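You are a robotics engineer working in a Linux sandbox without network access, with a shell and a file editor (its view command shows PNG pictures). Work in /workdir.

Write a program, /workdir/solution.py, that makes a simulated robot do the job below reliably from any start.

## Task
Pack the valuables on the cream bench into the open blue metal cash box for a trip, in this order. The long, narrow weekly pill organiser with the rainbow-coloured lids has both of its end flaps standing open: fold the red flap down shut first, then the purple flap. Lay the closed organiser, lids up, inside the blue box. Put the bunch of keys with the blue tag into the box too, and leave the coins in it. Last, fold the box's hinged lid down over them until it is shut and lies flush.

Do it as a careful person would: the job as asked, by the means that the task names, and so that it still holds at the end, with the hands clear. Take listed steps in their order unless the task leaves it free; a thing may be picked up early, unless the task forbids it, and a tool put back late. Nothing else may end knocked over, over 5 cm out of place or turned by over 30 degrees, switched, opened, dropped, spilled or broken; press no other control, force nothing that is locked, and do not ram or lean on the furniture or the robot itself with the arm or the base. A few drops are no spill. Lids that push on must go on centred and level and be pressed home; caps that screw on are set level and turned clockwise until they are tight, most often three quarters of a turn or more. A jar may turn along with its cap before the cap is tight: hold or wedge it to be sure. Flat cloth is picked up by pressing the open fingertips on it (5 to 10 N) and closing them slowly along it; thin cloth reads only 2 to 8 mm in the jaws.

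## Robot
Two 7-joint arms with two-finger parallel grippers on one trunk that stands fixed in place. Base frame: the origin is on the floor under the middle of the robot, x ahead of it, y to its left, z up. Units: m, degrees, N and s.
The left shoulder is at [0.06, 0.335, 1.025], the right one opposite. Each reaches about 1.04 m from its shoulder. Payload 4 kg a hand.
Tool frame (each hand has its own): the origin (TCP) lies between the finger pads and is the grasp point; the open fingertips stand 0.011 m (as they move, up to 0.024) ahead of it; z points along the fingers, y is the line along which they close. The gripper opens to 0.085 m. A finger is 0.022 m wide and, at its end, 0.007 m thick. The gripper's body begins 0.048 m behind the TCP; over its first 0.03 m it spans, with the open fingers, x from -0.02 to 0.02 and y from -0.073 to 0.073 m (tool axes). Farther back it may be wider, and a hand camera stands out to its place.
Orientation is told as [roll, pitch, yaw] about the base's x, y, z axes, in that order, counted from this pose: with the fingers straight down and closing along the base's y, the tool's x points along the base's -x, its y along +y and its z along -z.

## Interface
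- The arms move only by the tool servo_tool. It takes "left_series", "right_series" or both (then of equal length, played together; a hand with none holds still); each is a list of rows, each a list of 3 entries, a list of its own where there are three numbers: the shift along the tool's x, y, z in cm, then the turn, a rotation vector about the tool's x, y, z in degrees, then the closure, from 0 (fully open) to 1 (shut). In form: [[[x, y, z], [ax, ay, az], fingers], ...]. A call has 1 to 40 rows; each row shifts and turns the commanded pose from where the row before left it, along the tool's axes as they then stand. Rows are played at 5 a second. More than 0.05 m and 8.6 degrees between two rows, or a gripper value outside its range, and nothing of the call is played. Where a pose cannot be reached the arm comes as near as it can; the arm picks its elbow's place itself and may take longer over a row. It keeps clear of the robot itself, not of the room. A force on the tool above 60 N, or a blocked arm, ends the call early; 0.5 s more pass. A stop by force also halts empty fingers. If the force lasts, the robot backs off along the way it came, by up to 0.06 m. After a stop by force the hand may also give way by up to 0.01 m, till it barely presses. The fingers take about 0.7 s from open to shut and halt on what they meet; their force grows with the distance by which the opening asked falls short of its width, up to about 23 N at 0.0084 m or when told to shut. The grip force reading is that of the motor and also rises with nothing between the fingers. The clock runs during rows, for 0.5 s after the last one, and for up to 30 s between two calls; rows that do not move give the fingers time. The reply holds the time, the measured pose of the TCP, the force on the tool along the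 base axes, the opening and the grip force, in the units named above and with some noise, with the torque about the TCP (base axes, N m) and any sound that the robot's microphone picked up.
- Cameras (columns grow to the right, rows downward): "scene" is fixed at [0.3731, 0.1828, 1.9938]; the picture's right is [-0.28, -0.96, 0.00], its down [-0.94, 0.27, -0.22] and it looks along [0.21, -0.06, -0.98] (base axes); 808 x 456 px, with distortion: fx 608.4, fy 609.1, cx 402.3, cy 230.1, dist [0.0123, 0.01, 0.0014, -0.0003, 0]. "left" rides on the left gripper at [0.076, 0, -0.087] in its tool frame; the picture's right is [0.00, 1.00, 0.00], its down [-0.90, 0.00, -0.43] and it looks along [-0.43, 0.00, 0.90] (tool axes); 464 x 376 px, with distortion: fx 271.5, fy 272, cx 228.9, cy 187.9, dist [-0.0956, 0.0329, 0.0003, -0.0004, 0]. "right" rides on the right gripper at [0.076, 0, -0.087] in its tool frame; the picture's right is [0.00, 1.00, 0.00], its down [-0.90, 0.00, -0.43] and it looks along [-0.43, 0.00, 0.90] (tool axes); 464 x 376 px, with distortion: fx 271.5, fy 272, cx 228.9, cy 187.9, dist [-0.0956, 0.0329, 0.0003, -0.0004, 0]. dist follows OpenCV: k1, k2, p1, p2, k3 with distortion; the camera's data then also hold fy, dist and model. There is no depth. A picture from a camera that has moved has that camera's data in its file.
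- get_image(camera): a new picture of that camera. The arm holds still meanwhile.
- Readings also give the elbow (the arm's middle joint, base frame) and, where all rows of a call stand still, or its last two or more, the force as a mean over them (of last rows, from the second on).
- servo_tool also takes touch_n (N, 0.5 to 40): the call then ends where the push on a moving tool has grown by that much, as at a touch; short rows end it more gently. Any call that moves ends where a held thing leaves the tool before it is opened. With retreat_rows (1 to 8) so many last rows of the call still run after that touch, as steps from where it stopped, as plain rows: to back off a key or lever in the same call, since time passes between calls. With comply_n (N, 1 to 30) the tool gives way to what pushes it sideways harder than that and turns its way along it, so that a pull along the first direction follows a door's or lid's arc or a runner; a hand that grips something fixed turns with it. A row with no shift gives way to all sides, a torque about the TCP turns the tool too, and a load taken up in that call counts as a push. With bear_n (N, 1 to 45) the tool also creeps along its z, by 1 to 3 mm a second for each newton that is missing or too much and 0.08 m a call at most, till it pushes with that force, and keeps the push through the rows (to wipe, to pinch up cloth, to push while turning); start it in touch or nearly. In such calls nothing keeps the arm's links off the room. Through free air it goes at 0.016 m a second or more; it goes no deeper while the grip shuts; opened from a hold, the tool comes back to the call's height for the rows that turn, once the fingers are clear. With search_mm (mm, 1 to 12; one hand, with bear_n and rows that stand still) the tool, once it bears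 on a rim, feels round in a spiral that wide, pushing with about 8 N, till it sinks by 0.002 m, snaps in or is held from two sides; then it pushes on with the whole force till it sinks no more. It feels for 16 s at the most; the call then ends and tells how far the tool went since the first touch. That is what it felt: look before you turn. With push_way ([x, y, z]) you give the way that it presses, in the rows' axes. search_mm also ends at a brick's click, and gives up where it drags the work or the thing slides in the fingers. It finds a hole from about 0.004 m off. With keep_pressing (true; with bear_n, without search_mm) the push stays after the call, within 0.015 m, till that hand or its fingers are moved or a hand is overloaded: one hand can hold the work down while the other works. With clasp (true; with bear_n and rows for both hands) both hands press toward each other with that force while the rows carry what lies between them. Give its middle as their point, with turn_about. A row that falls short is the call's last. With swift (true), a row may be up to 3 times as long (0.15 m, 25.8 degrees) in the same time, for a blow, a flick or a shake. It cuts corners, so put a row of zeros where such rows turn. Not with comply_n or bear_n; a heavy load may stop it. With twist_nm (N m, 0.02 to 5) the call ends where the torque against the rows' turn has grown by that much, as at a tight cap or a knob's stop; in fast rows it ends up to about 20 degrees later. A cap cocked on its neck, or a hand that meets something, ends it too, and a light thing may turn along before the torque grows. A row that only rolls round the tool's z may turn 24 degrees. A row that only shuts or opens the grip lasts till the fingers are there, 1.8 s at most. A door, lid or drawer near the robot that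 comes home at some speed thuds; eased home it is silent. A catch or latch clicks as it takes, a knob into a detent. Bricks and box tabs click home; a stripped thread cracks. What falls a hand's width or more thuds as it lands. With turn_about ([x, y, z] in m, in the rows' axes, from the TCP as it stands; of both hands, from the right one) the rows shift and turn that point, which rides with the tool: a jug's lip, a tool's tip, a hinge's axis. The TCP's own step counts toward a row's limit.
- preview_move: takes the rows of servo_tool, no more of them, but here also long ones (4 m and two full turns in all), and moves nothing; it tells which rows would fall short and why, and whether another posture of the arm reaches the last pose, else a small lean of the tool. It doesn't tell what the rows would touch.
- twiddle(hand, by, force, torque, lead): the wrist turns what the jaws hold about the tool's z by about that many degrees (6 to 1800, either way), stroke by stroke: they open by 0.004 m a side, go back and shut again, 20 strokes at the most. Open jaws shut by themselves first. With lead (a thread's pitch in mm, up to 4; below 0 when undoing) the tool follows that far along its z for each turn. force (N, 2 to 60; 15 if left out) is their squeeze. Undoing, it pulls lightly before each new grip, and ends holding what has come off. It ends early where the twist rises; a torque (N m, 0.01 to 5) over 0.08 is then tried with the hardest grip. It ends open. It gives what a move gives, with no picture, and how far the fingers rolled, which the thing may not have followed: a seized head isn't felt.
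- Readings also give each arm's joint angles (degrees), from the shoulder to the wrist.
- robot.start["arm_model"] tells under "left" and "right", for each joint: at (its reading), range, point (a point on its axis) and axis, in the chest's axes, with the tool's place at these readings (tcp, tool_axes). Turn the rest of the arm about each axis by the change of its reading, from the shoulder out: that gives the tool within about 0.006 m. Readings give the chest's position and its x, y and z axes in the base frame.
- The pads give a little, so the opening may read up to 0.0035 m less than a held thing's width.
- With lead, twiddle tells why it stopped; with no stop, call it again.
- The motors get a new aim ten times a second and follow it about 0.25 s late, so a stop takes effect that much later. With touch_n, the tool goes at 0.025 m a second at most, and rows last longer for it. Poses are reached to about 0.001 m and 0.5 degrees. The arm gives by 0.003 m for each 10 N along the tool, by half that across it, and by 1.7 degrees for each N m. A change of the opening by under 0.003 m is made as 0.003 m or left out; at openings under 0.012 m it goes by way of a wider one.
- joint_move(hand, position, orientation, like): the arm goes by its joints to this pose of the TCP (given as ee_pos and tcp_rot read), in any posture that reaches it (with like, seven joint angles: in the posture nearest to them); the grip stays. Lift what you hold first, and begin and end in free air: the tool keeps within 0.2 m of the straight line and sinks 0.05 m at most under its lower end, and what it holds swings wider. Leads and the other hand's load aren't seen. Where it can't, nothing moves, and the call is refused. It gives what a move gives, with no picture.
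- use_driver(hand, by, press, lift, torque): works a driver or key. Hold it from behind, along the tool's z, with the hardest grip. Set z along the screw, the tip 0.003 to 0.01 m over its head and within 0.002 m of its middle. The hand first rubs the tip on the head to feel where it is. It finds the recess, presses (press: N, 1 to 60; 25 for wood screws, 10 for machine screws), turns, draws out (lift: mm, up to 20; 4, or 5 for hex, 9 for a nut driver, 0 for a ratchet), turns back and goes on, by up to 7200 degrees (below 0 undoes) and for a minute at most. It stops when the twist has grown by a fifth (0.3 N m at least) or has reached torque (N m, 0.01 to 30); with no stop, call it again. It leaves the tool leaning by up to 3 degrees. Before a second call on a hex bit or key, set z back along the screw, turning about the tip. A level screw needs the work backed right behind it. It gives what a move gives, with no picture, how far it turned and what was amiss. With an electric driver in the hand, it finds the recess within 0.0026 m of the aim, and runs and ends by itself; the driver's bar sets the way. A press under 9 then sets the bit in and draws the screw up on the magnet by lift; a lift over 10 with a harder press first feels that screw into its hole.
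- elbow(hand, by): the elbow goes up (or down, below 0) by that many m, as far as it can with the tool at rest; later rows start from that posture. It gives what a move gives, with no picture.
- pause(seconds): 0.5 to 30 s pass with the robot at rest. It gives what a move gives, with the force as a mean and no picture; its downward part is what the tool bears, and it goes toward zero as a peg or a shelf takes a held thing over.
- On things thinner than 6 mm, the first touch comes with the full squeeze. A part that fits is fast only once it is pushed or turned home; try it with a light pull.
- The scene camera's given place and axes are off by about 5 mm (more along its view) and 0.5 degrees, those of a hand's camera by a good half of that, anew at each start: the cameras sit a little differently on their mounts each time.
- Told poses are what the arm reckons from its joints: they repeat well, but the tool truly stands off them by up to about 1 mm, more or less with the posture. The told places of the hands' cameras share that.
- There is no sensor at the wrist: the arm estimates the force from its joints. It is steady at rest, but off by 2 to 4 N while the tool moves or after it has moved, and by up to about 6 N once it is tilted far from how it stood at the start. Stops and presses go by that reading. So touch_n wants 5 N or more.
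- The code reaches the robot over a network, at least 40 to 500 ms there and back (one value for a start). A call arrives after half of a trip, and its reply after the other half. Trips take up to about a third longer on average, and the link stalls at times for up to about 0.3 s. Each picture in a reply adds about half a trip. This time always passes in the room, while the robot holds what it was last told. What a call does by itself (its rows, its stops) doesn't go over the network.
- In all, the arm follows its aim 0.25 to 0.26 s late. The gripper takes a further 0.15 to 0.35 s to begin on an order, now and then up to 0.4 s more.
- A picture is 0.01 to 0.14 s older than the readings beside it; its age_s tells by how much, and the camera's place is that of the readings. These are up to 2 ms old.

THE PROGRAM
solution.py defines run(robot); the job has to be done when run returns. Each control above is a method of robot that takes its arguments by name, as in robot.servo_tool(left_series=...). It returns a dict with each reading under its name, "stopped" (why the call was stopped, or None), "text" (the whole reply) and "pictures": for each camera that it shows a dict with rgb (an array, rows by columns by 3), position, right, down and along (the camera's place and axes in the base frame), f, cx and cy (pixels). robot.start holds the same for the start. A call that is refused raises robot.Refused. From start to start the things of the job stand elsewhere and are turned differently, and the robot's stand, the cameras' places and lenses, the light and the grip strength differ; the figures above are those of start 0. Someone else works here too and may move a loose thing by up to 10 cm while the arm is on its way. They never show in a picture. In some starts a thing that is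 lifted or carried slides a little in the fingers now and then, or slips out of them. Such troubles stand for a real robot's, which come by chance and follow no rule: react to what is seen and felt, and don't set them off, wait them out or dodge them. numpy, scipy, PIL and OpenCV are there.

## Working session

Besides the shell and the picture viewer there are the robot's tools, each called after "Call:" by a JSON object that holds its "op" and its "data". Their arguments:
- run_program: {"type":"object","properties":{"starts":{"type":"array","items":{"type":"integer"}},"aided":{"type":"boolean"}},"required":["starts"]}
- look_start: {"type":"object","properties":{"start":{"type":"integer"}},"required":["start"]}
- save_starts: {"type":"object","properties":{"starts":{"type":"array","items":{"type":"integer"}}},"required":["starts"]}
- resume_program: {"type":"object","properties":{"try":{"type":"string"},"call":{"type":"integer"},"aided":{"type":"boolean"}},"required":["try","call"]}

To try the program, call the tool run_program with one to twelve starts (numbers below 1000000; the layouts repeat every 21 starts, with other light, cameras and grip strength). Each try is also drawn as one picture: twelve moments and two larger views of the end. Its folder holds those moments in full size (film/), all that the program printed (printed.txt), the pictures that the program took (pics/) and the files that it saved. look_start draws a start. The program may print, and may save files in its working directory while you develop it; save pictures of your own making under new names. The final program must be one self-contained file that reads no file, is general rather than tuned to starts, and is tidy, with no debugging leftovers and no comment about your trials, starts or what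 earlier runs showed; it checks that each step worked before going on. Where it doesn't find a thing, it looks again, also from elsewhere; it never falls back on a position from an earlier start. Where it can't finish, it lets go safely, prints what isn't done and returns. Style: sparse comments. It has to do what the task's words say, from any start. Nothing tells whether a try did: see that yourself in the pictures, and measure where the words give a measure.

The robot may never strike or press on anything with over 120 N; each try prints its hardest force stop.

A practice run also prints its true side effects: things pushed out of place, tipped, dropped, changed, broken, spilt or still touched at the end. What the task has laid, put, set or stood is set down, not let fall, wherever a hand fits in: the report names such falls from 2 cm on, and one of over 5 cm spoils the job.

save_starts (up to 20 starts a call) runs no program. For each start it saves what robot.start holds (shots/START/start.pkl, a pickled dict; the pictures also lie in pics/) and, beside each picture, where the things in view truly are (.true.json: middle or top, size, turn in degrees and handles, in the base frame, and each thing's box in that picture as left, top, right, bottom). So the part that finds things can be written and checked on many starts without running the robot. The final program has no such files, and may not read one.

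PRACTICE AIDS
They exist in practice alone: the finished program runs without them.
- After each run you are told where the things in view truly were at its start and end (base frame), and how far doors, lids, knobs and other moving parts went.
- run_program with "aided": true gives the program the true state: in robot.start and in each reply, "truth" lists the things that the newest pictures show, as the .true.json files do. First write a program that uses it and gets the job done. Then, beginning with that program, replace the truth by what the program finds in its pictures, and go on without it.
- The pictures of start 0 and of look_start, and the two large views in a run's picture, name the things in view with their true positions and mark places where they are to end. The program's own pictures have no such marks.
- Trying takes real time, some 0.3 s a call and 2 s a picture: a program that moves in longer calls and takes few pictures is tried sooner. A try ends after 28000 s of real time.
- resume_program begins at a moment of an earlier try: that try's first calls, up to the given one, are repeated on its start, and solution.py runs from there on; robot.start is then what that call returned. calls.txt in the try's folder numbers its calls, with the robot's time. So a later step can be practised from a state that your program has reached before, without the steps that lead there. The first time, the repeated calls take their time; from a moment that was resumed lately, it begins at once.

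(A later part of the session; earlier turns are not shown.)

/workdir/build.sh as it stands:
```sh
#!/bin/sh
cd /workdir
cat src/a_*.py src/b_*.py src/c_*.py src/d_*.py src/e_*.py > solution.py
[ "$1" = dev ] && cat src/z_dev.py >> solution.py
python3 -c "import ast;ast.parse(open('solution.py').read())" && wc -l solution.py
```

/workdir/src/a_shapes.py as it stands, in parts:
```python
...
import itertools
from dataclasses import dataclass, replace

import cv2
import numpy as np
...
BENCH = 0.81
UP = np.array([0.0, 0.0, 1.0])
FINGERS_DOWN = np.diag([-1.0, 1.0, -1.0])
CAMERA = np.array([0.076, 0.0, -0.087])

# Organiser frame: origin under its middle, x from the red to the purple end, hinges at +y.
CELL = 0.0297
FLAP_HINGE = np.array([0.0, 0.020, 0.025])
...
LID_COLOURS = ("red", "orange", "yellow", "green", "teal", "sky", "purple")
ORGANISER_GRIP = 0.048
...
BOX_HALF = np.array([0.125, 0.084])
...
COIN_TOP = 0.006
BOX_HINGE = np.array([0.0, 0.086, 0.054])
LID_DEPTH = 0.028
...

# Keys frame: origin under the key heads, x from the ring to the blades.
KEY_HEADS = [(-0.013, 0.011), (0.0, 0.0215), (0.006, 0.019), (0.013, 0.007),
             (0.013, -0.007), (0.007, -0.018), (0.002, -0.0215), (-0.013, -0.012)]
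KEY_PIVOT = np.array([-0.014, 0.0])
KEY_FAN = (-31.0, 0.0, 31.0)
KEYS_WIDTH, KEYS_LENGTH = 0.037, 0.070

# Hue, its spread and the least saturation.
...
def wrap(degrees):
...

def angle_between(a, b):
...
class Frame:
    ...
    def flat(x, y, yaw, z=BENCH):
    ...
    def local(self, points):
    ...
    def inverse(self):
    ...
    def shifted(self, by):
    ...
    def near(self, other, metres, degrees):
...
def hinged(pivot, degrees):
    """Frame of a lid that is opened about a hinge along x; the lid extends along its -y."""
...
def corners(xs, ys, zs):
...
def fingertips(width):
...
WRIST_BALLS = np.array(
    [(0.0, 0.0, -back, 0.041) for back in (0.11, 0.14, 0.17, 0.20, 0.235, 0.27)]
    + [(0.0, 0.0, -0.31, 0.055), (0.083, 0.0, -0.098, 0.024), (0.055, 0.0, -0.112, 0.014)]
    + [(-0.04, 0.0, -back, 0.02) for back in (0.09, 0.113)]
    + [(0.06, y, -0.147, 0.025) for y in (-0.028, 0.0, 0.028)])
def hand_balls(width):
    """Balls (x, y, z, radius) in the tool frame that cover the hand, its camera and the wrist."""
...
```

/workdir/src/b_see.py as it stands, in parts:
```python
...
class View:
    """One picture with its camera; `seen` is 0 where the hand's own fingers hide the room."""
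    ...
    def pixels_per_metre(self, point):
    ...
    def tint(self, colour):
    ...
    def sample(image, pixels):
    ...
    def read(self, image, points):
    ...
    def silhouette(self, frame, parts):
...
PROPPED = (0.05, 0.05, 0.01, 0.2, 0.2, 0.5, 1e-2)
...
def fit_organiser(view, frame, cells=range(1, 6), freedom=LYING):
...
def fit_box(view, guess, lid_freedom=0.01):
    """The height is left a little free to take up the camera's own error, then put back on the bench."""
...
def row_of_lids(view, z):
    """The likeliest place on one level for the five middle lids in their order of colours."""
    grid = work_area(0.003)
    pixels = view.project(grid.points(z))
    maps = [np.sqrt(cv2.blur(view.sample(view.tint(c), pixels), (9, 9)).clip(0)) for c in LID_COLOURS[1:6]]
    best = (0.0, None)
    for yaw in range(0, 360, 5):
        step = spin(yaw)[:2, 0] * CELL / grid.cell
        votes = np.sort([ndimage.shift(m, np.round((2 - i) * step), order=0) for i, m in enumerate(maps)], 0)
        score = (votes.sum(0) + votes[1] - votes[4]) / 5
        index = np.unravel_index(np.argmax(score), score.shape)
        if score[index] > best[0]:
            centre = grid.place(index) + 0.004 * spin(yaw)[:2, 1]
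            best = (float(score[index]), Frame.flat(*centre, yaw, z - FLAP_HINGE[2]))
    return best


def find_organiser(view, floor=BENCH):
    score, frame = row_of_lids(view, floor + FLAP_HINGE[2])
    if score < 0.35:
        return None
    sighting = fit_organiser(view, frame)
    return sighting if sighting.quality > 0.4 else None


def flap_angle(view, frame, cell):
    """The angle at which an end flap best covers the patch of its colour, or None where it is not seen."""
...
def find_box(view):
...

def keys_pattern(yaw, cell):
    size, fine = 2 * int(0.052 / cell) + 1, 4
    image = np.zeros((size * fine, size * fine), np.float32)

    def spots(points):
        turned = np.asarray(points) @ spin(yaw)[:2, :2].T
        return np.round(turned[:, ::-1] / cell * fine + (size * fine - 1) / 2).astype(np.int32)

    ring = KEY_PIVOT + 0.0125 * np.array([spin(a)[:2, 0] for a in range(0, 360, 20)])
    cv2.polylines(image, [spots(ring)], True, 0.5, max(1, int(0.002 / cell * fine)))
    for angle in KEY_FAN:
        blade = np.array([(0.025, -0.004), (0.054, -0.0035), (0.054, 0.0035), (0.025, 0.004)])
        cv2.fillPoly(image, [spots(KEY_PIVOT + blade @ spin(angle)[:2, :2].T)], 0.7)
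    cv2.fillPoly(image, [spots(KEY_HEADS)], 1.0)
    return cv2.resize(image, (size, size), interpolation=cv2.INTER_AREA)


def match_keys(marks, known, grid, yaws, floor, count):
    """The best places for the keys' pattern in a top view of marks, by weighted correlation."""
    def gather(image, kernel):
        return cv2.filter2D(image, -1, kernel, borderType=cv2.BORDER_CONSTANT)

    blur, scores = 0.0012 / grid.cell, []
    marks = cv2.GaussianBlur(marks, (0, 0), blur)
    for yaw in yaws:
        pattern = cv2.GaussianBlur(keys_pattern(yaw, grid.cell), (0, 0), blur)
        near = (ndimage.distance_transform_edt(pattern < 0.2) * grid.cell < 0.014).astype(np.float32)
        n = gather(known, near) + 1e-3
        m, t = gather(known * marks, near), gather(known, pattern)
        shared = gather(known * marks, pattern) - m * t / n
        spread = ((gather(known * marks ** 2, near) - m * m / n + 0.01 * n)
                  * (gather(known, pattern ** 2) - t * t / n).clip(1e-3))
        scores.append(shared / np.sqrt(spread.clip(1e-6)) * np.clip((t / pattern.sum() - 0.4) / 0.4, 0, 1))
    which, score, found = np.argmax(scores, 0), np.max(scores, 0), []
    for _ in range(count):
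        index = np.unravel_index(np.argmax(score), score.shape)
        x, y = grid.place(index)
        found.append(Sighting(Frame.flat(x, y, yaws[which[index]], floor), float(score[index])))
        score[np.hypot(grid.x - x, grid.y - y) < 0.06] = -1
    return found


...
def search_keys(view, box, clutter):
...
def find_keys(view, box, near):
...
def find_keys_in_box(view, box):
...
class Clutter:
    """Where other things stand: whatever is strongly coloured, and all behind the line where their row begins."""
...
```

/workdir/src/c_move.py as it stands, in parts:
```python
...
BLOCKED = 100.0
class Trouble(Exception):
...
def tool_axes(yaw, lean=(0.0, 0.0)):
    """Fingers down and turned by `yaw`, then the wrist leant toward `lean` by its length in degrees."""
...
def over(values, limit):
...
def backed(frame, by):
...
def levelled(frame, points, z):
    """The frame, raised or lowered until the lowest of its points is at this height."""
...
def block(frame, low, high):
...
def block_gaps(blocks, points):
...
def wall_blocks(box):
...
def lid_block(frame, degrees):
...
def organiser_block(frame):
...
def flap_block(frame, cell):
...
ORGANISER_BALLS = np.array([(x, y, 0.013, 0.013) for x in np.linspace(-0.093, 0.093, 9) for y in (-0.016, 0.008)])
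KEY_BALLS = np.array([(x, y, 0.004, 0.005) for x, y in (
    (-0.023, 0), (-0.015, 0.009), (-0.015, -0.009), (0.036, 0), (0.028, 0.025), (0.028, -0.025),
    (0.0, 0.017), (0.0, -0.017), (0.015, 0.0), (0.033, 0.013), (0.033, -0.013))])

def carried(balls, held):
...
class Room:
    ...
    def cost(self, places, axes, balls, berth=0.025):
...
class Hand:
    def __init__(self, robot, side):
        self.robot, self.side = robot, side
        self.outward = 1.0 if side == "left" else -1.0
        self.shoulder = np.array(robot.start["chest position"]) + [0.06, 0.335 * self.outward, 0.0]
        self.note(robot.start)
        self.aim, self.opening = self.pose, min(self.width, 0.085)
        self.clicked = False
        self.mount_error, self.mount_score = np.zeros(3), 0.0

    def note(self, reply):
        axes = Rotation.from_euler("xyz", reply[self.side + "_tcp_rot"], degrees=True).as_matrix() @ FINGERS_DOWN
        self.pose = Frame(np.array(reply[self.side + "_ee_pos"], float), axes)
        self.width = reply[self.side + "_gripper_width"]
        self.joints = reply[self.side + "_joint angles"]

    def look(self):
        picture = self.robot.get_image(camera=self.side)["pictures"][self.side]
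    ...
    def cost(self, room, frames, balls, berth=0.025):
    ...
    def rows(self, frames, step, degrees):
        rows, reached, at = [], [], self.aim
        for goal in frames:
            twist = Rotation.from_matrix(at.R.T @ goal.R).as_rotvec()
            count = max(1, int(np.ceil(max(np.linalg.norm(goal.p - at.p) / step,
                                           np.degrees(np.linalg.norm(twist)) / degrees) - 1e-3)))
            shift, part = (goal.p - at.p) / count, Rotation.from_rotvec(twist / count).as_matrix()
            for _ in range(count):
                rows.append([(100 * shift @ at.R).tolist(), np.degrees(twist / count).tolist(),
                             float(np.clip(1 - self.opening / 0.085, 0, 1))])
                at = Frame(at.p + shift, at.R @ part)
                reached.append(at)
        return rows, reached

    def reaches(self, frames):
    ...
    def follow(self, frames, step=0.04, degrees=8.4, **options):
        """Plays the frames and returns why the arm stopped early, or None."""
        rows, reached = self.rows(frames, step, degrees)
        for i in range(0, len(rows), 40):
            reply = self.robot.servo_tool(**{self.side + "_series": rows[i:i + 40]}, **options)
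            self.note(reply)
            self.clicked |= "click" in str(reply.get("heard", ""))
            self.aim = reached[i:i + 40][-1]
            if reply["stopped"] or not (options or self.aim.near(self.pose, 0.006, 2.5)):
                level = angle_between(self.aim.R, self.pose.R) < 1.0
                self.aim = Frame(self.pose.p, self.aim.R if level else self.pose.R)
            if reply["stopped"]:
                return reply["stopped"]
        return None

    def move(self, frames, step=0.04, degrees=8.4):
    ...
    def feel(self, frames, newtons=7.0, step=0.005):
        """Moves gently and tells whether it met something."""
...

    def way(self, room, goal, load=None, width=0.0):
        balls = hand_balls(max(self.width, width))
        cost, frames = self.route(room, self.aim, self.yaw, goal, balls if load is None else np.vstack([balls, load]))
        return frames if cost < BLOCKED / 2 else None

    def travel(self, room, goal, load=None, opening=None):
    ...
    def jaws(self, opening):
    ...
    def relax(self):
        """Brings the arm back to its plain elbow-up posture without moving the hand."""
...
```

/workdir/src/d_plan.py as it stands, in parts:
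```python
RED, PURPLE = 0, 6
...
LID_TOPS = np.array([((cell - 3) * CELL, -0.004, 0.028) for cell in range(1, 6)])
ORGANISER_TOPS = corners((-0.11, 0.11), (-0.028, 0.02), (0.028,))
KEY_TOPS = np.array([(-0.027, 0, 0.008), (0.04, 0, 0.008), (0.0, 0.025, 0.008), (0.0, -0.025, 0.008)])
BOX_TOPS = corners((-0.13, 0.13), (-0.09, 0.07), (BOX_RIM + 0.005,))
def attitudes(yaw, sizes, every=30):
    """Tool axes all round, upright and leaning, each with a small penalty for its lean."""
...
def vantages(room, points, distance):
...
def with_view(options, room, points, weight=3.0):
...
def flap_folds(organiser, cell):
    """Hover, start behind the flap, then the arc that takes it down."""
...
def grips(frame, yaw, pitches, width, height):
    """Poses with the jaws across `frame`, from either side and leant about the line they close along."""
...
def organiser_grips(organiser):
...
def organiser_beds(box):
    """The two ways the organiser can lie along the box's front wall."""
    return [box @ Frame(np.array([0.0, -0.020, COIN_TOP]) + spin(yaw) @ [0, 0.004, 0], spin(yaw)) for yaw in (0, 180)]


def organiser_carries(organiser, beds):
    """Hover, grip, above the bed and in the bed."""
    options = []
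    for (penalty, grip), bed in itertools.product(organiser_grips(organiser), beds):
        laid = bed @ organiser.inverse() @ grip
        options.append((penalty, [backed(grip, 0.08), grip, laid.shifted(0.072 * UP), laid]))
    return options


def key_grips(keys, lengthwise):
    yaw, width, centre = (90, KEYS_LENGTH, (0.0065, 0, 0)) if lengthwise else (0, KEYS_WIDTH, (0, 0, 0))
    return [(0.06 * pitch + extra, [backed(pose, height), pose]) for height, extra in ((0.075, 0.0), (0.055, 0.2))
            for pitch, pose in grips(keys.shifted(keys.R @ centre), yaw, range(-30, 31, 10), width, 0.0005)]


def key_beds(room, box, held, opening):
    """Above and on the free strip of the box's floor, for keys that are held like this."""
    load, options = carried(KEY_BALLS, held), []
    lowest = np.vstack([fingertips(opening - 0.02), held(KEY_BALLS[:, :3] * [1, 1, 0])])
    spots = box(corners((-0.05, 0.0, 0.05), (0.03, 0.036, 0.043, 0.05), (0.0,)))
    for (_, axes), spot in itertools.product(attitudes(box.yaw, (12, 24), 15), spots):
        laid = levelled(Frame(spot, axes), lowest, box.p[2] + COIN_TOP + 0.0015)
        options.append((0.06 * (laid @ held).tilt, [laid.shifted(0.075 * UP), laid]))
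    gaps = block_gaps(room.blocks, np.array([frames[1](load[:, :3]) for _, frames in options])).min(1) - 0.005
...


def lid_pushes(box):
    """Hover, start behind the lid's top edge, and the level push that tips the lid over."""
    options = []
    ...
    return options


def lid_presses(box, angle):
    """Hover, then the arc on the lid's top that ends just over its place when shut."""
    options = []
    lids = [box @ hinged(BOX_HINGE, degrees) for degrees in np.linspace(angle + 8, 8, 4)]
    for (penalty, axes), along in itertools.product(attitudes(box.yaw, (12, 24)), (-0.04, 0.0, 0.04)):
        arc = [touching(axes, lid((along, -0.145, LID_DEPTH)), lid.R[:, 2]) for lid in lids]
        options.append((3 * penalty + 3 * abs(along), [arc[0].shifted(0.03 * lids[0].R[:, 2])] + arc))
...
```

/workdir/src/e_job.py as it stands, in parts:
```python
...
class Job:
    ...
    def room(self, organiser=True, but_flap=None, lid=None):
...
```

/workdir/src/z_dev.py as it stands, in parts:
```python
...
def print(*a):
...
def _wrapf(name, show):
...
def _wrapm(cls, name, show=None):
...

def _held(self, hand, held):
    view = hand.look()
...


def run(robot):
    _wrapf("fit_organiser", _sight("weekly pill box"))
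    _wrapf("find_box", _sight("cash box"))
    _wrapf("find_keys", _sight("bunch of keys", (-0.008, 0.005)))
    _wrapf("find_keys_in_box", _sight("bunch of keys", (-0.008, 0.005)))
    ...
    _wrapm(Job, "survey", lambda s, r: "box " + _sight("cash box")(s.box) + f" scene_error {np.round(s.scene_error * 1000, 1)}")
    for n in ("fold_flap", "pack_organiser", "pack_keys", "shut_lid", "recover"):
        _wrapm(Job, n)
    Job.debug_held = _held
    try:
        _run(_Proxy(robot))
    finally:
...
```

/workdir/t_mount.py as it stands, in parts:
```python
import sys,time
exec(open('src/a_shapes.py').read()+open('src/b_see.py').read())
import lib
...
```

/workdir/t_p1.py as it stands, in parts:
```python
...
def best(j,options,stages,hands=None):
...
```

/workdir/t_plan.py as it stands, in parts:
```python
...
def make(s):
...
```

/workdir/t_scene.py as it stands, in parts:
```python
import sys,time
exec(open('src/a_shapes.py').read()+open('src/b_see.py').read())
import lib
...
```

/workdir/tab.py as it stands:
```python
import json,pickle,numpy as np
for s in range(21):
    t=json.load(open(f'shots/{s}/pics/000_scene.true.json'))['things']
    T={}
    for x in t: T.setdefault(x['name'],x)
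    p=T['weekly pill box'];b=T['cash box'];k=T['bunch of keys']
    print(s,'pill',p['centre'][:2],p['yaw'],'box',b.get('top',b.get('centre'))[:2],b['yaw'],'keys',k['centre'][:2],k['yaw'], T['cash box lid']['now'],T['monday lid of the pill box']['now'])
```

```bash
cd /workdir
cat t_plan.py t_p1.py; python3 tab.py 2>/dev/null | head -30
```

```text
import sys,time,glob,pickle,os
exec(''.join(open(f).read() for f in sorted(glob.glob('src/[a-e]_*.py'))))
import lib
class R:
    Refused=KeyError
    def preview_move(s,**k): return {'text':'every row is in reach'}
def make(s):
    r=R(); r.start=lib.start(s); T=lib.truth(s)
    j=Job(r)
    for h in j.hands:
        h.aim=h.pose=Frame(REST*[1,h.outward,1],tool_axes(180+23*h.outward)); h.joints=[0,0,0,0,0,0,0]
    O=T['weekly pill box'];B=T['cash box'];K=T['bunch of keys']
    j.box=Sighting(Frame.flat(*B['top'][:2],B['yaw']),1,105.)
    j.organiser=Frame.flat(*O['centre'][:2],O['yaw'])
    k=Frame.flat(*K['centre'][:2],K['yaw']); j.keys=Frame(k((-.008,.005,0)),k.R)
    fn=f'v/clutter{s}.pkl'
    if not os.path.exists(fn):
        v=View(r.start['pictures']['scene']); pickle.dump(Clutter(v,find_box(v),find_organiser(v).frame),open(fn,'wb'))
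    j.clutter=pickle.load(open(fn,'rb'))
    return j
exec(open('t_plan.py').read())
def best(j,options,stages,hands=None):
    out=[]
    for hand in hands or j.hands:
        C=np.array([hand.cost(room,[f[k] for _,f in options],b,be) for k,(room,b,be) in enumerate(stages)])
        c=C.max(0)+[p for p,_ in options]
        i=np.argmin(c); f=options[i][1]; y,l=yaw_and_lean(f[-1].R)
        g=min((block_gaps(room.blocks,f[k](b[:,:3]))-b[:,3]).min() for k,(room,b,be) in enumerate(stages))
        out.append((c[i],'%s %.1f L%2.0f g%2.0f'%(hand.side[0],c[i],np.linalg.norm(l),g*1000),f))
    return min(out,key=lambda x:x[0])
for s in range(21):
    j=make(s); line='%2d'%s
    shut=hand_balls(0)
    for cell in (0,6):
        whole,rest=j.room(),j.room(organiser=False,but_flap=cell)
        o=with_view(flap_folds(j.organiser,cell),whole,j.organiser(LID_TOPS),2.0)
        line+=' |F '+best(j,o,[(whole, shut, 0.02), (whole, shut, 0.0)] + [(rest, shut, 0.02)] * 5)[1]
        j.standing.discard(cell)
    free=j.room(organiser=False)
    o=with_view(organiser_carries(j.organiser, organiser_beds(j.box.frame)), free, j.organiser(LID_TOPS), 1.0)
    line+=' |O '+best(j,o,[(free, hand_balls(.07), 0.02)] * 2 + [(free, hand_balls(0.056), 0.012)] * 2)[1]
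    j.organiser=organiser_beds(j.box.frame)[0]; room=j.room()
    o=with_view(key_grips(j.keys, False), room, j.keys(KEY_TOPS), 1.0)
    c,t,f=best(j,o,[(room, hand_balls(.06), 0.012)] * 2); line+=' |K '+t
    held=f[1].inverse()@j.keys
    c,t,f=best(j,key_beds(room,j.box.frame,held,0.057),[(room, hand_balls(0.051), 0.012)] * 2,[j.hands[t[0]=='r']]); line+=' |P '+t+' %s'%np.round(j.box.frame.local(f[1].p)[:2]*1000).astype(int)
    line+=' |L '+best(j,lid_pushes(j.box.frame),[(j.room(), shut, 0.012)] * 2 + [(j.room(lid=angle), WRIST_BALLS, 0.02) for angle in (90, 62)])[1]
    print(line)
0 pill [0.711, 0.43] -44.0 box [0.659, -0.256] -91.0 keys [0.651, -0.506] -156.0 105.0 110.0
1 pill [0.617, 0.354] -167.0 box [0.606, -0.145] 99.0 keys [0.565, -0.437] -50.0 105.0 110.0
2 pill [0.669, 0.503] 147.0 box [0.641, 0.023] 8.0 keys [0.669, -0.273] 155.0 105.0 110.0
3 pill [0.723, 0.433] -142.0 box [0.717, -0.05] -89.0 keys [0.714, -0.382] -84.0 105.0 110.0
4 pill [0.622, 0.523] -159.0 box [0.626, 0.007] 103.0 keys [0.737, -0.461] -106.0 105.0 110.0
5 pill [0.613, 0.238] -53.0 box [0.62, -0.113] -91.0 keys [0.602, -0.298] -29.0 105.0 110.0
6 pill [0.66, 0.449] 80.0 box [0.634, 0.027] -63.0 keys [0.693, -0.483] -150.0 105.0 110.0
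7 pill [0.631, 0.476] 69.0 box [0.656, 0.025] 82.0 keys [0.697, -0.315] 63.0 105.0 110.0
8 pill [0.73, 0.227] -88.0 box [0.627, -0.042] 104.0 keys [0.709, -0.308] 16.0 105.0 110.0
9 pill [0.692, 0.41] 76.0 box [0.631, -0.075] -58.0 keys [0.6, -0.484] -13.0 105.0 110.0
10 pill [0.685, 0.39] -90.0 box [0.667, -0.05] -89.0 keys [0.567, -0.229] -6.0 105.0 110.0
11 pill [0.558, 0.231] 96.0 box [0.624, -0.067] -46.0 keys [0.605, -0.578] 89.0 105.0 110.0
12 pill [0.675, 0.159] -32.0 box [0.654, -0.113] -95.0 keys [0.656, -0.427] -152.0 105.0 110.0
13 pill [0.615, 0.235] -48.0 box [0.631, -0.064] -98.0 keys [0.656, -0.422] 41.0 105.0 110.0
14 pill [0.673, 0.16] -139.0 box [0.614, -0.118] -84.0 keys [0.672, -0.536] 107.0 105.0 110.0
15 pill [0.585, 0.354] 46.0 box [0.634, -0.023] -15.0 keys [0.574, -0.234] 56.0 105.0 110.0
16 pill [0.616, 0.368] 126.0 box [0.633, 0.024] 0.0 keys [0.749, -0.327] -117.0 105.0 110.0
17 pill [0.617, 0.402] 10.0 box [0.65, 0.028] 77.0 keys [0.714, -0.248] -73.0 105.0 110.0
18 pill [0.653, 0.375] -41.0 box [0.631, -0.018] 118.0 keys [0.612, -0.262] -70.0 105.0 110.0
19 pill [0.605, 0.304] 171.0 box [0.618, -0.116] -112.0 keys [0.727, -0.519] 34.0 105.0 110.0
20 pill [0.622, 0.207] 132.0 box [0.635, -0.062] 6.0 keys [0.656, -0.535] -9.0 105.0 110.0
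```

```bash
cd /workdir; python3 - <<'EOF'
import re
p='src/d_plan.py'; s=open(p).read()
a=s.index('def key_grips'); b=s.index('def key_beds')
s=s[:a]+'''def key_grips(keys):
    """Hover and grip, with the jaws closing from the ring to the tip of the middle key."""
    options = []
    for askew, (height, extra) in itertools.product((-12, 0, 12), ((0.075, 0.0), (0.055, 0.2))):
        options += [(0.08 * pitch + 0.03 * abs(askew) + extra, [backed(pose, height), pose])
                    for pitch, pose in grips(keys, 90 + askew, range(-30, 31, 10), KEYS_LENGTH, 0.0)]
    return options


'''+s[b:]
open(p,'w').write(s)
p='src/a_shapes.py'; s=open(p).read()
s=s.replace('''# Keys frame: origin under the key heads, x from the ring to the blades.
KEY_HEADS = [(-0.013, 0.011), (0.0, 0.0215), (0.006, 0.019), (0.013, 0.007),
             (0.013, -0.007), (0.007, -0.018), (0.002, -0.0215), (-0.013, -0.012)]
KEY_PIVOT = np.array([-0.014, 0.0])
KEY_FAN = (-31.0, 0.0, 31.0)
KEYS_WIDTH, KEYS_LENGTH = 0.037, 0.070
''','''# Keys frame: origin under their middle, x from the ring to the blades.
KEY_HEADS = [(-0.020, 0.011), (-0.007, 0.0215), (-0.001, 0.019), (0.006, 0.007),
             (0.006, -0.007), (0.0, -0.018), (-0.005, -0.0215), (-0.020, -0.012)]
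KEY_PIVOT = np.array([-0.021, 0.0])
KEY_FAN = (-31.0, 0.0, 31.0)
KEYS_LENGTH = 0.070
''')
open(p,'w').write(s)
p='src/c_move.py'; s=open(p).read()
s=s.replace('''    (-0.023, 0), (-0.015, 0.009), (-0.015, -0.009), (0.036, 0), (0.028, 0.025), (0.028, -0.025),
    (0.0, 0.017), (0.0, -0.017), (0.015, 0.0), (0.033, 0.013), (0.033, -0.013))])''','''    (-0.030, 0), (-0.022, 0.009), (-0.022, -0.009), (0.030, 0), (0.020, 0.027), (0.020, -0.027),
    (-0.007, 0.017), (-0.007, -0.017), (0.008, 0.0), (0.026, 0.014), (0.026, -0.014))])''')
open(p,'w').write(s)
p='src/d_plan.py'; s=open(p).read()
s=s.replace('KEY_TOPS = np.array([(-0.027, 0, 0.008), (0.04, 0, 0.008), (0.0, 0.025, 0.008), (0.0, -0.025, 0.008)])','KEY_TOPS = np.array([(-0.035, 0, 0.008), (0.035, 0, 0.008), (0.0, 0.028, 0.008), (0.0, -0.028, 0.008)])')
open(p,'w').write(s)
EOF
sed -i 's/j.keys=Frame(k((-.008,.005,0)),k.R)/j.keys=k/' t_plan.py
cat > t_p2.py <<'EOF'
exec(open('t_p1.py').read().split('for s in range')[0])
for s in range(21):
    j=make(s); line='%2d'%s
    j.standing=set()
    j.organiser=organiser_beds(j.box.frame)[0]; room=j.room()
    o=with_view(key_grips(j.keys), room, j.keys(KEY_TOPS), 1.0)
    c,t,f=best(j,o,[(room, hand_balls(.085), 0.012)] * 2); line+=' |K '+t
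    held=f[1].inverse()@j.keys
    c,t,f=best(j,key_beds(room,j.box.frame,held,0.09),[(room, hand_balls(0.085), 0.012)] * 2,[j.hands[t[0]=='r']]); line+=' |P '+t+' %s'%np.round(j.box.frame.local(f[1].p)[:2]*1000).astype(int)+' tilt %.0f yaw %.0f'%((f[1]@held).tilt,wrap((f[1]@held).yaw-j.box.frame.yaw))
    print(line)
EOF
python3 t_p2.py
```

```text
 0 |K r 0.0 L 0 g55 |P r 0.7 L12 g13 [ 0 43] tilt 12 yaw -16
 1 |K r 0.0 L 0 g89 |P r 0.5 L 0 g 6 [ 0 36] tilt 0 yaw 165
 2 |K r 0.0 L 0 g132 |P r 0.7 L 0 g 6 [ 0 36] tilt 0 yaw 15
 3 |K r 0.0 L 0 g131 |P r 1.2 L12 g 7 [ 0 36] tilt 12 yaw 166
 4 |K r 1.2 L10 g254 |P r 0.2 L12 g13 [ 0 43] tilt 2 yaw -3
 5 |K r 0.0 L 0 g17 |P r 0.5 L 0 g 6 [ 0 36] tilt 0 yaw 165
 6 |K r 0.0 L 0 g273 |P r 0.8 L12 g14 [ 0 43] tilt 12 yaw -15
 7 |K r 0.0 L 0 g135 |P r 0.5 L 0 g 6 [ 0 36] tilt 0 yaw 165
 8 |K r 0.4 L 0 g105 |P r 0.5 L 0 g 6 [ 0 36] tilt 0 yaw 15
 9 |K r 0.0 L 0 g207 |P r 0.9 L12 g14 [ 0 43] tilt 12 yaw -15
10 |K r 0.0 L 0 g37 |P r 0.7 L12 g13 [50 43] tilt 12 yaw -16
11 |K r 0.0 L 0 g290 |P r 1.0 L 0 g 6 [ 0 36] tilt 0 yaw 15
12 |K r 0.0 L 0 g109 |P r 0.7 L12 g13 [ 0 43] tilt 12 yaw -15
13 |K r 0.0 L 0 g164 |P r 0.7 L 0 g 6 [ 0 36] tilt 0 yaw 15
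14 |K r 0.0 L 0 g221 |P r 0.7 L12 g13 [ 0 43] tilt 12 yaw -16
15 |K r 0.0 L 0 g62 |P r 0.5 L 0 g 6 [ 0 36] tilt 0 yaw 15
16 |K r 0.9 L 0 g198 |P r 0.7 L 0 g 6 [ 0 36] tilt 0 yaw 15
17 |K r 1.1 L 0 g62 |P r 0.5 L 0 g 6 [ 0 36] tilt 0 yaw 165
18 |K r 0.5 L 0 g 9 |P r 0.7 L12 g18 [ 0 43] tilt 12 yaw -169
19 |K r 0.9 L 0 g139 |P r 0.5 L 0 g 6 [ 0 36] tilt 0 yaw 165
20 |K r 0.0 L 0 g334 |P r 0.5 L 0 g 6 [ 0 36] tilt 0 yaw 15
```

```bash
cd /workdir; cp -r src src_v1; python3 - <<'EOF'
def sub(p,old,new):
    s=open(p).read(); assert s.count(old)==1,(p,old,s.count(old)); open(p,'w').write(s.replace(old,new))
p='src/c_move.py'
sub(p,'''        self.joints = reply[self.side + "_joint angles"]
''','''        self.joints = reply[self.side + "_joint angles"]
        self.load = reply[self.side + "_contact_force"][2]
''')
sub(p,'''            if reply["stopped"] or not (options or self.aim.near(self.pose, 0.006, 2.5)):
''','''            if reply["stopped"] or "out of reach" in reply["text"]:
''')
sub(p,'''    def way(self, room''','''    def press(self, newtons):
        """Presses down a little more at a time until a catch clicks or the push is this hard."""
        start = self.aim
        for depth in np.arange(0.004, 0.08, 0.004):
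            if self.follow([start.shifted(-depth * UP)]) or self.clicked or self.load > newtons:
                break
        top = self.pose(fingertips(0.0))[:, 2].min()
        self.move([start], 0.02)
        return top

    def way(self, room''')
p='src/b_see.py'
sub(p,'''    maps = [np.sqrt(cv2.blur(view.sample(view.tint(c), pixels), (9, 9)).clip(0)) for c in LID_COLOURS[1:6]]
''','''    maps = [cv2.blur(view.sample(view.tint(colour), pixels), (9, 9)) for colour in LID_COLOURS[1:6]]
    maps = [np.sqrt(cv2.GaussianBlur(m, (0, 0), 2).clip(0)) for m in maps]
''')
sub(p,'''    sighting = fit_organiser(view, frame)
    return sighting if sighting.quality > 0.4 else None
''','''    best = max((fit_organiser(view, frame.shifted(aside * frame.R[:, 1])) for aside in (0.0, -0.009, 0.009)),
               key=lambda s: s.quality)
    return best if best.quality > 0.5 else None
''')
sub(p,'''def keys_pattern(''','''def box_has_moved(view, earlier, box):
    """A small shift shows in the fit, a large one as blue where an earlier view from this camera had none."""
    same = fit_box(view, box)
    was_blue = cv2.dilate((earlier.tint("blue") > 0.3).astype(np.uint8), np.ones((5, 5), np.uint8))
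    around = view.silhouette(box.frame, [(None, corners((-0.24, 0.24), (-0.2, 0.26), (0.0, 0.2)))])
    fresh = ((view.tint("blue") > 0.6) & (around > was_blue)).sum() / view.pixels_per_metre(box.frame.p) ** 2
    return fresh > 0.003 or (same.quality > 0.4 and not same.frame.near(box.frame, 0.012, 5))


def keys_pattern(''')
p='src/d_plan.py'
s=open(p).read()
a=s.index('def key_beds'); b=s.index('def lid_pushes')
s=s[:a]+'''def key_beds(room, box, held):
    """Above and on a free strip of the box's floor, for keys that are held like this."""
    load, options = carried(KEY_BALLS, held), []
    lowest = np.vstack([fingertips(KEYS_LENGTH), held(KEY_BALLS[:, :3] * [1, 1, 0])])
    spots = box(corners((-0.04, 0.0, 0.04), (-0.043, 0.03, 0.036, 0.043), (0.0,)))
    for (_, axes), spot in itertools.product(attitudes(box.yaw, (6, 12, 24), 15), spots):
        laid = levelled(Frame(spot, axes), lowest, box.p[2] + COIN_TOP)
        options.append((0.06 * (laid @ held).tilt, [laid.shifted(0.068 * UP), laid]))
    gaps = block_gaps(room.blocks, np.array([frames[1](load[:, :3]) for _, frames in options])).min(1) - 0.005
    return [(penalty + 120 * over(0.004, gap), frames) for (penalty, frames), gap in zip(options, gaps)]


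'''+s[b:]
a=s.index('def organiser_carries'); b=s.index('def key_grips')
s=s[:a]+'''def layings(beds, held):
    """Above the bed and in the bed, for an organiser that is held like this."""
    return [[(bed @ held.inverse()).shifted(0.068 * UP), bed @ held.inverse()] for bed in beds]


def organiser_carries(organiser, beds):
    return [(penalty, [backed(grip, 0.08), grip] + laying) for penalty, grip in organiser_grips(organiser)
            for laying in layings(beds, grip.inverse() @ organiser)]


'''+s[b:]
s=s.replace('lid((along, -0.145, LID_DEPTH))','lid((along, -0.148, LID_DEPTH))').replace('''    """Hover, then the arc on the lid's top that ends just over its place when shut."""
    options = []
    lids = [box @ hinged(BOX_HINGE, degrees) for degrees in np.linspace(angle + 8, 8, 4)]''','''    """Hover, then the arc on the lid's top that ends just over its place when shut."""
    options = []
    lids = [box @ hinged(BOX_HINGE, degrees) for degrees in np.linspace(angle + 8, 6, 4)]''')
open(p,'w').write(s)
EOF
cat > src/e_job.py <<'EOF'


REST = np.array([0.33, 0.45, 1.10])
HARDEST_PRESS = 48.0
LID_TIPPED = 62.0
SETBACKS = 12


@dataclass(frozen=True)
class Hold:
    hand: Hand
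    hover: Frame
    grip: Frame
    width: float


class Job:
    def __init__(self, robot):
        self.robot = robot
        self.hands = [Hand(robot, side) for side in ("left", "right")]
        self.box = self.organiser = self.clutter = self.hold = self.surveyed = self.chosen = None
        self.scene_error = np.zeros(3)
        self.standing, self.latched, self.shunned = {RED, PURPLE}, set(), []
        self.organiser_packed = self.keys_lifted = self.keys_packed = self.lid_clicked = self.lid_shut = False

    def room(self, organiser=True, but_flap=None, lid=None):
        if self.box is None:
            return Room([block(Frame.flat(0, 0, 0), (0.52, -1, 0), (1.2, 1, 0.23))], None)
        blocks = wall_blocks(self.box) + [lid_block(self.box.frame, self.box.lid if lid is None else lid)]
        if self.organiser is not None:
            blocks += [flap_block(self.organiser, cell) for cell in self.standing if cell != but_flap]
            blocks += [organiser_block(self.organiser)] if organiser else []
        return Room(blocks, self.clutter)

    def resting(self, hand):
        return np.linalg.norm(hand.pose.p - REST * [1, hand.outward, 1]) < 0.03

    def choose(self, options, stages, hands=None, load=None):
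        """The best hand and frames among (penalty, frames); each stage is (room, balls, berth) for one of the frames."""
        ranked, firsts = [], [frames[0] for _, frames in options]
        for hand in hands or self.hands:
            costs = np.array([hand.cost(room, [frames[k] for _, frames in options], balls, berth)
                              for k, (room, balls, berth) in enumerate(stages)])
            costs = costs.max(0) + costs.mean(0) + [penalty for penalty, _ in options]
            costs += [0.002 * angle_between(hand.aim.R, first.R) + 5 * over(-hand.outward * first.p[1], 0.05)
                      + sum(first.near(other, 0.04, 25) for other in self.shunned) for first in firsts]
            costs += 0.3 * any(other is not hand and not self.resting(other) for other in self.hands)
            ranked += [(costs[i], hand, options[i][1]) for i in np.argsort(costs)[:8] if costs[i] < BLOCKED / 2]
        for _, hand, frames in sorted(ranked, key=lambda entry: entry[0]):
            way = hand.way(self.room(organiser=load is None or self.organiser_packed), frames[0], load)
            if way is not None:
                for other in self.hands:
                    if other is not hand:
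                        self.park(other)
                if hand.reaches(way + frames[:2]):
                    self.chosen = frames[0]
                    return hand, frames
        raise Trouble("no hand has room for the next move")

    def park(self, hand):
        if not self.resting(hand):
            hand.travel(self.room(), Frame(REST * [1, hand.outward, 1], tool_axes(float(np.clip(hand.yaw, 110, 250)))))
            hand.relax()

    def scene(self):
        picture = self.robot.get_image(camera="scene")["pictures"]["scene"]
        return View({**picture, "position": np.asarray(picture["position"]) - self.scene_error})

    def overview(self):
        for hand in self.hands:
            self.park(hand)
        return self.scene()

    def close_view(self, points, distance, hands=None):
        room = self.room()
        hand, (vantage,) = self.choose(vantages(room, points, distance), [(room, hand_balls(OPEN), 0.04)], hands)
        hand.travel(room, vantage, opening=OPEN)
        return hand.look()

    def search(self, what, find, first, sides):
        """Looks in the first view, then along the bench with the hands' cameras."""
        spots = [Frame.flat(0.65, y, 0)(corners((-0.12, 0.12), (-0.15, 0.15), (0.01,))) for y in sides]
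        for view in itertools.chain([first], (self.close_view(points, 0.42) for points in spots)):
            found = find(view)
            if found:
                return found
        raise Trouble(f"I cannot find {what}")

    def survey(self):
        scene = self.overview()
        self.box = rough = self.search("the box", find_box, scene, (0.0, -0.25, 0.25))
        organiser = find_organiser(scene)
        self.organiser = organiser and organiser.frame
        self.clutter = Clutter(scene, self.box, self.organiser)
        view = self.close_view(self.box.frame(BOX_TOPS), 0.38)
        box = fit_box(view, rough, 0.3)
        box = box if box.quality > 0.6 else find_box(view)
        if box is None:
            raise Trouble("the box is not where the scene camera showed it")
        in_scene = fit_box(scene, box)
        if in_scene.quality < 0.6 or not in_scene.frame.near(box.frame, 0.035, 4):
            raise Trouble("the box has moved")
        self.scene_error += in_scene.frame.p - box.frame.p
        self.box = box
        if box.lid > 90:
            self.locate_organiser(scene)
        self.surveyed = scene

    def locate_organiser(self, scene):
        self.organiser = self.search("the organiser", find_organiser, scene, (0.4, 0.15, -0.1, -0.4)).frame
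        view = self.close_view(self.organiser(ORGANISER_TOPS), 0.27)
        sighting = find_organiser(view, BENCH + COIN_TOP * self.in_box(self.organiser.p))
        if sighting is None:
            raise Trouble("the organiser is not where it was first seen")
        self.note_organiser(view, sighting.frame)

    def in_box(self, points):
        return bool((np.abs(self.box.frame.local(points)[..., :2]) < BOX_HALF).all())

    def note_organiser(self, view, frame):
        self.organiser = frame
        for cell in (RED, PURPLE):
            angle = flap_angle(view, frame, cell)
            if angle:
                self.standing.add(cell)
                self.latched.discard(cell)
            elif angle == 0:
                self.standing.discard(cell)
        footprint = frame(corners((-0.1, 0.1), (-0.018, 0.018), (0.0,)))
        self.organiser_packed = self.in_box(footprint) and footprint[:, 2].max() < BENCH + 0.02

    def confirm_organiser(self, hand):
        """Looks once more from just above; returns the small correction that a planned move needs."""
        planned, sighting = self.organiser, fit_organiser(hand.look(), self.organiser)
        if sighting.quality < 0.55 or not sighting.frame.near(planned, 0.012, 5):
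            raise Trouble("the organiser has moved")
        self.organiser = sighting.frame
        return sighting.frame @ planned.inverse()

    def confirm_box(self):
        if box_has_moved(self.scene(), self.surveyed, self.box):
            raise Trouble("the box has moved")

    def fold_flap(self, cell):
        shut, whole, rest = hand_balls(0.0), self.room(), self.room(organiser=False, but_flap=cell)
        options = with_view(flap_folds(self.organiser, cell), whole, self.organiser(LID_TOPS), 2.0)
        hand, frames = self.choose(options, [(whole, shut, 0.02), (whole, shut, 0.0)] + [(rest, shut, 0.02)] * 5)
        hand.travel(whole, frames[0], opening=0.0)
        correction = self.confirm_organiser(hand)
        frames = [correction @ frame for frame in frames]
        hand.clicked = False
        if hand.feel(frames[:2], 9) or hand.feel(frames[2:], 9) and not hand.aim.near(frames[-1], 0.008, 5):
            raise Trouble("the fingers met something on their way round the flap")
        top = hand.press(HARDEST_PRESS) - self.organiser.p[2]
        self.standing.discard(cell)
        hand.move([backed(hand.aim, 0.06)], 0.02)
        if not hand.clicked and abs(top - FLAP_HINGE[2]) > 0.002:
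            raise Trouble("the flap did not click shut")
        self.latched.add(cell)

    def take(self, hold):
        hand, grip = hold.hand, hold.grip
        if hand.feel([hold.hover, grip], 8) and not hand.aim.near(grip, 0.002, 5):
            raise Trouble("the fingers met something on their way down")
        self.hold = hold
        hand.jaws(0.0)
        if abs(hand.width - hold.width) > 0.006:
            raise Trouble("the fingers did not close on it")
        hand.move([grip.shifted(0.025 * UP)], 0.01)
        self.check_hold()

    def check_hold(self):
        if self.hold.hand.width < self.hold.width - 0.015:
            raise Trouble("it slipped from the fingers")

    def set_down(self, laid, opening, leeway):
        """Lowers what is held until it rests, lets go and rises clear."""
        hand = self.hold.hand
        rests = hand.feel([laid.shifted(-0.015 * UP)], 5, 0.004)
        if not rests or hand.aim.p[2] > laid.p[2] + leeway:
            raise Trouble("it did not come to rest where it should")
        self.check_hold()
        hand.jaws(opening)
        self.hold = None
        hand.move([laid.shifted(0.068 * UP)], 0.015)

    def pack_organiser(self):
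        free, beds = self.room(organiser=False), organiser_beds(self.box.frame)
        taking, laying = [(free, hand_balls(0.07), 0.02)] * 2, [(free, hand_balls(0.056), 0.012)] * 2
        options = with_view(organiser_carries(self.organiser, beds), free, self.organiser(LID_TOPS), 1.0)
        hand, (hover, grip, above, laid) = self.choose(options, taking + laying)
        held = grip.inverse() @ self.organiser
        hand.travel(self.room(), hover, opening=0.07)
        correction = self.confirm_organiser(hand)
        self.take(Hold(hand, correction @ hover, correction @ grip, ORGANISER_GRIP))
        for _ in range(3):
            hand.travel(free, above, carried(ORGANISER_BALLS, held))
            self.check_hold()
            self.confirm_box()
            seen = fit_organiser(hand.look(), hand.pose @ held, range(7), PROPPED)
            if seen.quality < 0.55:
                raise Trouble("the organiser has slid in the fingers")
            if seen.frame.near(hand.pose @ held, 0.005, 3):
                break
            held = hand.pose.inverse() @ seen.frame
            _, (above, laid) = self.choose([(0.0, frames) for frames in layings(beds, held)], laying, [hand],
                                           carried(ORGANISER_BALLS, held))
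        self.set_down(laid, 0.056, 0.02)
        self.organiser = laid @ held
        view = self.close_view(self.organiser(ORGANISER_TOPS), 0.25, [hand])
        sighting = fit_organiser(view, self.organiser)
        if sighting.quality < 0.55:
            raise Trouble("the organiser does not lie as it was laid")
        self.note_organiser(view, sighting.frame)

    def locate_keys(self):
        def guesses(view):
            return search_keys(view, self.box, self.clutter)

        for guess in self.search("the keys", guesses, self.overview(), (-0.45, -0.2, 0.1, 0.4)):
            keys = find_keys(self.close_view(guess(KEY_TOPS), 0.24), self.box, guess.p)
            if keys:
                return keys.frame
        raise Trouble("the keys are not where they were first seen")

    def keys_in_box(self, hands=None):
        floor = self.box.frame(corners((-0.07, 0.07), (0.01, 0.07), (0.01,)))
        return find_keys_in_box(self.close_view(floor, 0.25, hands), self.box) is not None

    def pack_keys(self):
        if self.keys_lifted and self.keys_in_box():
            self.keys_packed = True
            return
        keys, room = self.locate_keys(), self.room()
        stages = [(room, hand_balls(OPEN), 0.012)] * 2
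        hand, (hover, grip) = self.choose(with_view(key_grips(keys), room, keys(KEY_TOPS), 1.0), stages)
        held = grip.inverse() @ keys
        hand.travel(room, hover, opening=OPEN)
        seen = find_keys(hand.look(), self.box, keys.p)
        if seen is None or not seen.frame.near(keys, 0.012, 10):
            raise Trouble("the keys have moved")
        correction = seen.frame @ keys.inverse()
        self.take(Hold(hand, correction @ hover, correction @ grip, KEYS_LENGTH))
        self.keys_lifted, load = True, carried(KEY_BALLS, held)
        _, (above, laid) = self.choose(key_beds(room, self.box.frame, held), stages, [hand], load)
        hand.travel(room, above, load)
        self.check_hold()
        self.confirm_box()
        self.set_down(laid, OPEN, 0.015)
        if not self.keys_in_box([hand]):
            raise Trouble("I do not see the keys in the box")
        self.keys_packed = True

    def shut_lid(self):
        shut = hand_balls(0.0)
        if self.box.lid > 80:
            stages = [(self.room(), shut, 0.012)] * 2 + [(self.room(lid=angle), WRIST_BALLS, 0.02) for angle in (90, LID_TIPPED)]
            hand, frames = self.choose(lid_pushes(self.box.frame), stages)
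            hand.travel(self.room(), frames[0], opening=0.0)
            self.confirm_box()
            hand.clicked = False
            if hand.feel(frames[1:2], 9) or hand.feel(frames[2:], 25):
                raise Trouble("the lid does not give way")
            self.lid_clicked = hand.clicked
            self.box = replace(self.box, lid=0.0 if hand.clicked else LID_TIPPED)
        hand, frames = self.choose(lid_presses(self.box.frame, self.box.lid), [(self.room(lid=0.0), shut, 0.012)] * 5)
        hand.travel(self.room(), frames[0], opening=0.0)
        hand.clicked = False
        hand.feel(frames[1:], 12)
        self.box = replace(self.box, lid=0.0)
        top = hand.press(8 if self.lid_clicked else HARDEST_PRESS) - BENCH
        hand.move([backed(hand.aim, 0.05)], 0.02)
        if abs(top - BOX_HINGE[2] - LID_DEPTH) > 0.003:
            self.lid_clicked = False
            raise Trouble("the lid does not lie flush")
        box = find_box(self.overview())
        if box is None or box.lid > 20:
            raise Trouble("the box does not look shut")
        self.lid_shut = True

    def let_go(self):
        """Sets whatever is still held down where it was taken, and frees the hand."""
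        if self.hold is None:
            return
        hand, hover, grip = self.hold.hand, self.hold.hover, self.hold.grip
        if hand.width > 0.015 and not hand.aim.near(grip, 0.005, 5):
            load = carried(KEY_BALLS if self.organiser_packed else ORGANISER_BALLS, self.held)
            hand.travel(self.room(organiser=self.organiser_packed), grip.shifted(0.025 * UP), load)
            hand.feel([grip.shifted(-0.012 * UP)], 5, 0.004)
        if hand.aim.near(grip, 0.03, 5):
            hand.jaws(min(self.hold.width + 0.022, OPEN))
            self.hold = None
            hand.move([hover], 0.015)
        self.hold = None

    def steps_left(self):
        steps = [(f"shutting the {LID_COLOURS[cell]} flap", cell in self.latched, partial(self.fold_flap, cell))
                 for cell in (RED, PURPLE)]
        steps += [("laying the organiser in the box", self.organiser_packed, self.pack_organiser),
                  ("putting the keys into the box", self.keys_packed, self.pack_keys),
                  ("shutting the box", self.lid_shut, self.shut_lid)]
        return [(name, step) for name, done, step in steps if not done]


def run(robot):
    job, setbacks = Job(robot), 0
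    while job.steps_left() and setbacks < SETBACKS:
        name, step = job.steps_left()[0]
        try:
            if job.surveyed is None:
                job.let_go()
                job.survey()
            else:
                step()
        except (Trouble, robot.Refused) as trouble:
            print(f"While {name}: {trouble}.")
            job.shunned += [job.chosen] if job.chosen else []
            job.surveyed = job.chosen = None
            setbacks += 1
    try:
        job.let_go()
        for hand in job.hands:
            job.park(hand)
    except (Trouble, robot.Refused) as trouble:
        print(f"While clearing the hands: {trouble}.")
    left = [name for name, _ in job.steps_left()]
    print("Not done: " + "; ".join(left) + "." if left else "The box is packed and shut.")
EOF
python3 - <<'EOF'
def sub(p,old,new):
    s=open(p).read(); assert s.count(old)==1,(p,old,s.count(old)); open(p,'w').write(s.replace(old,new))
p='src/e_job.py'
sub(p,'''    grip: Frame
    width: float
''','''    grip: Frame
    width: float
    load: np.ndarray
''')
sub(p,'Hold(hand, correction @ hover, correction @ grip, ORGANISER_GRIP))','Hold(hand, correction @ hover, correction @ grip, ORGANISER_GRIP, carried(ORGANISER_BALLS, held)))')
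sub(p,'''        self.take(Hold(hand, correction @ hover, correction @ grip, KEYS_LENGTH))
        self.keys_lifted, load = True, carried(KEY_BALLS, held)
''','''        load = carried(KEY_BALLS, held)
        self.take(Hold(hand, correction @ hover, correction @ grip, KEYS_LENGTH, load))
        self.keys_lifted = True
''')
sub(p,'''            load = carried(KEY_BALLS if self.organiser_packed else ORGANISER_BALLS, self.held)
            hand.travel(self.room(organiser=self.organiser_packed), grip.shifted(0.025 * UP), load)
''','''            hand.travel(self.room(organiser=self.organiser_packed), grip.shifted(0.025 * UP), self.hold.load)
''')
p='src/a_shapes.py'
sub(p,'from dataclasses import dataclass, replace\n','from dataclasses import dataclass, replace\nfrom functools import partial\n')
sub(p,'CAMERA = np.array([0.076, 0.0, -0.087])\n','CAMERA = np.array([0.076, 0.0, -0.087])\nOPEN = 0.085\n')
p='src/c_move.py'
s=open(p).read().replace('min(self.width, 0.085)','min(self.width, OPEN)').replace('self.opening / 0.085','self.opening / OPEN').replace('self.load = reply','self.push = reply').replace('self.load > newtons','self.push > newtons'); open(p,'w').write(s)
p='src/z_dev.py'
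s=open(p).read()
s=s.replace(', (-0.008, 0.005))',')').replace('"shut_lid", "recover"','"shut_lid", "let_go"').replace('    Job.debug_held = _held\n','    global SETBACKS\n    SETBACKS = 4\n    _wrapf("box_has_moved", str)\n    _wrapm(Hand, "press", lambda s, r: f"top {r - BENCH:.4f} clicked {s.clicked}")\n')
a=s.index('def _held'); b=s.index('def run(robot)'); s=s[:a]+s[b:]
open(p,'w').write(s)
EOF
./build.sh dev; cat t_scene.py
```

```text
1435 solution.py
import sys,time
exec(open('src/a_shapes.py').read()+open('src/b_see.py').read())
import lib
def err(f,c,yaw,off=(0,0)):
    d=f.p[:2]-np.array(c[:2])-spin(yaw)[:2,:2]@off
    return '%5.1f %5.1f %5.1f'%(*(d*1000),wrap(f.yaw-yaw))
for s in (map(int,sys.argv[1:]) if sys.argv[1:] else range(41)):
    v=View(lib.start(s)['pictures']['scene']);T=lib.truth(s)
    t0=time.time();o=find_organiser(v);t1=time.time();b=find_box(v);t2=time.time();cl=Clutter(v,b,o.frame);k=search_keys(v,b,cl);t3=time.time()
    O=T['weekly pill box'];B=T['cash box'];K=T['bunch of keys']
    print('%2d'%s,'| B',b and err(b.frame,B['top'],B['yaw'])+' %.2f'%b.quality,'| K',err(k[0],K['centre'],K['yaw'],(-.008,.005)),len(k),[np.round(x.p[:2],2).tolist() for x in k[1:2]],'line %.3f'%cl.line)
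print('%.1f %.1f %.1f'%(t1-t0,t2-t1,t3-t2))
```

```bash
cd /workdir; sed -i 's/,(-.008,.005))/)/' t_scene.py; sed -i "s/print('%2d'%s,'| B'/print('%2d'%s,'O',o and err(o.frame,O['centre'],O['yaw'])+' %.2f'%o.quality,'| B'/" t_scene.py; python3 t_scene.py 0 1 2 3 4 8 12 16 20 24 33; nproc
```

```text
 0 O  11.1  -8.4  -0.2 0.99 | B  13.3 -19.7  -1.6 0.97 | K   1.5  -6.5   6.0 1 [] line 0.855
 1 O  -5.5  -2.1   0.1 0.99 | B  -3.2  -2.0   0.4 1.00 | K  -2.5  -0.5   5.0 1 [] line 0.790
 2 O  -4.4   6.5   0.3 0.98 | B  -3.8   2.1   0.2 1.00 | K  -1.5   0.5  -5.0 2 [[0.44, 0.07]] line 0.790
 3 O   5.9   4.3   0.8 0.99 | B   9.8  -1.8   0.9 0.95 | K  16.0   2.0  -6.0 1 [] line 0.855
 4 O   3.9   0.8  -0.4 0.99 | B   2.7   0.2  -0.3 0.85 | K   3.0   3.5   1.0 2 [[0.47, -0.26]] line 0.800
 8 O -14.1   7.9  -0.1 1.00 | B -14.8   6.2  -0.1 0.98 | K -14.0   5.5  -1.0 1 [] line 0.780
12 O -13.7   2.0  -0.2 1.00 | B -12.1  -0.2   0.1 1.00 | K -11.0  -0.5   2.0 1 [] line 0.780
16 O   2.6   8.5  -0.2 0.98 | B   3.4   6.3  -0.2 1.00 | K   6.0   7.0  -3.0 1 [] line 0.800
20 O  -4.1  13.3  -0.1 0.99 | B  -3.6   9.8  -0.4 0.99 | K  -3.5   7.5   9.0 1 [] line 0.795
24 O  -9.5  21.0   0.5 0.99 | B  -9.0  10.5  -0.0 1.00 | K  -9.0   9.5  -6.0 1 [] line 0.840
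33 O -10.0   7.8  -0.0 0.99 | B  -4.5   0.1   0.0 0.99 | K  -8.5  14.5   2.0 2 [[0.45, 0.08]] line 0.790
1.3 0.7 3.3
2
```

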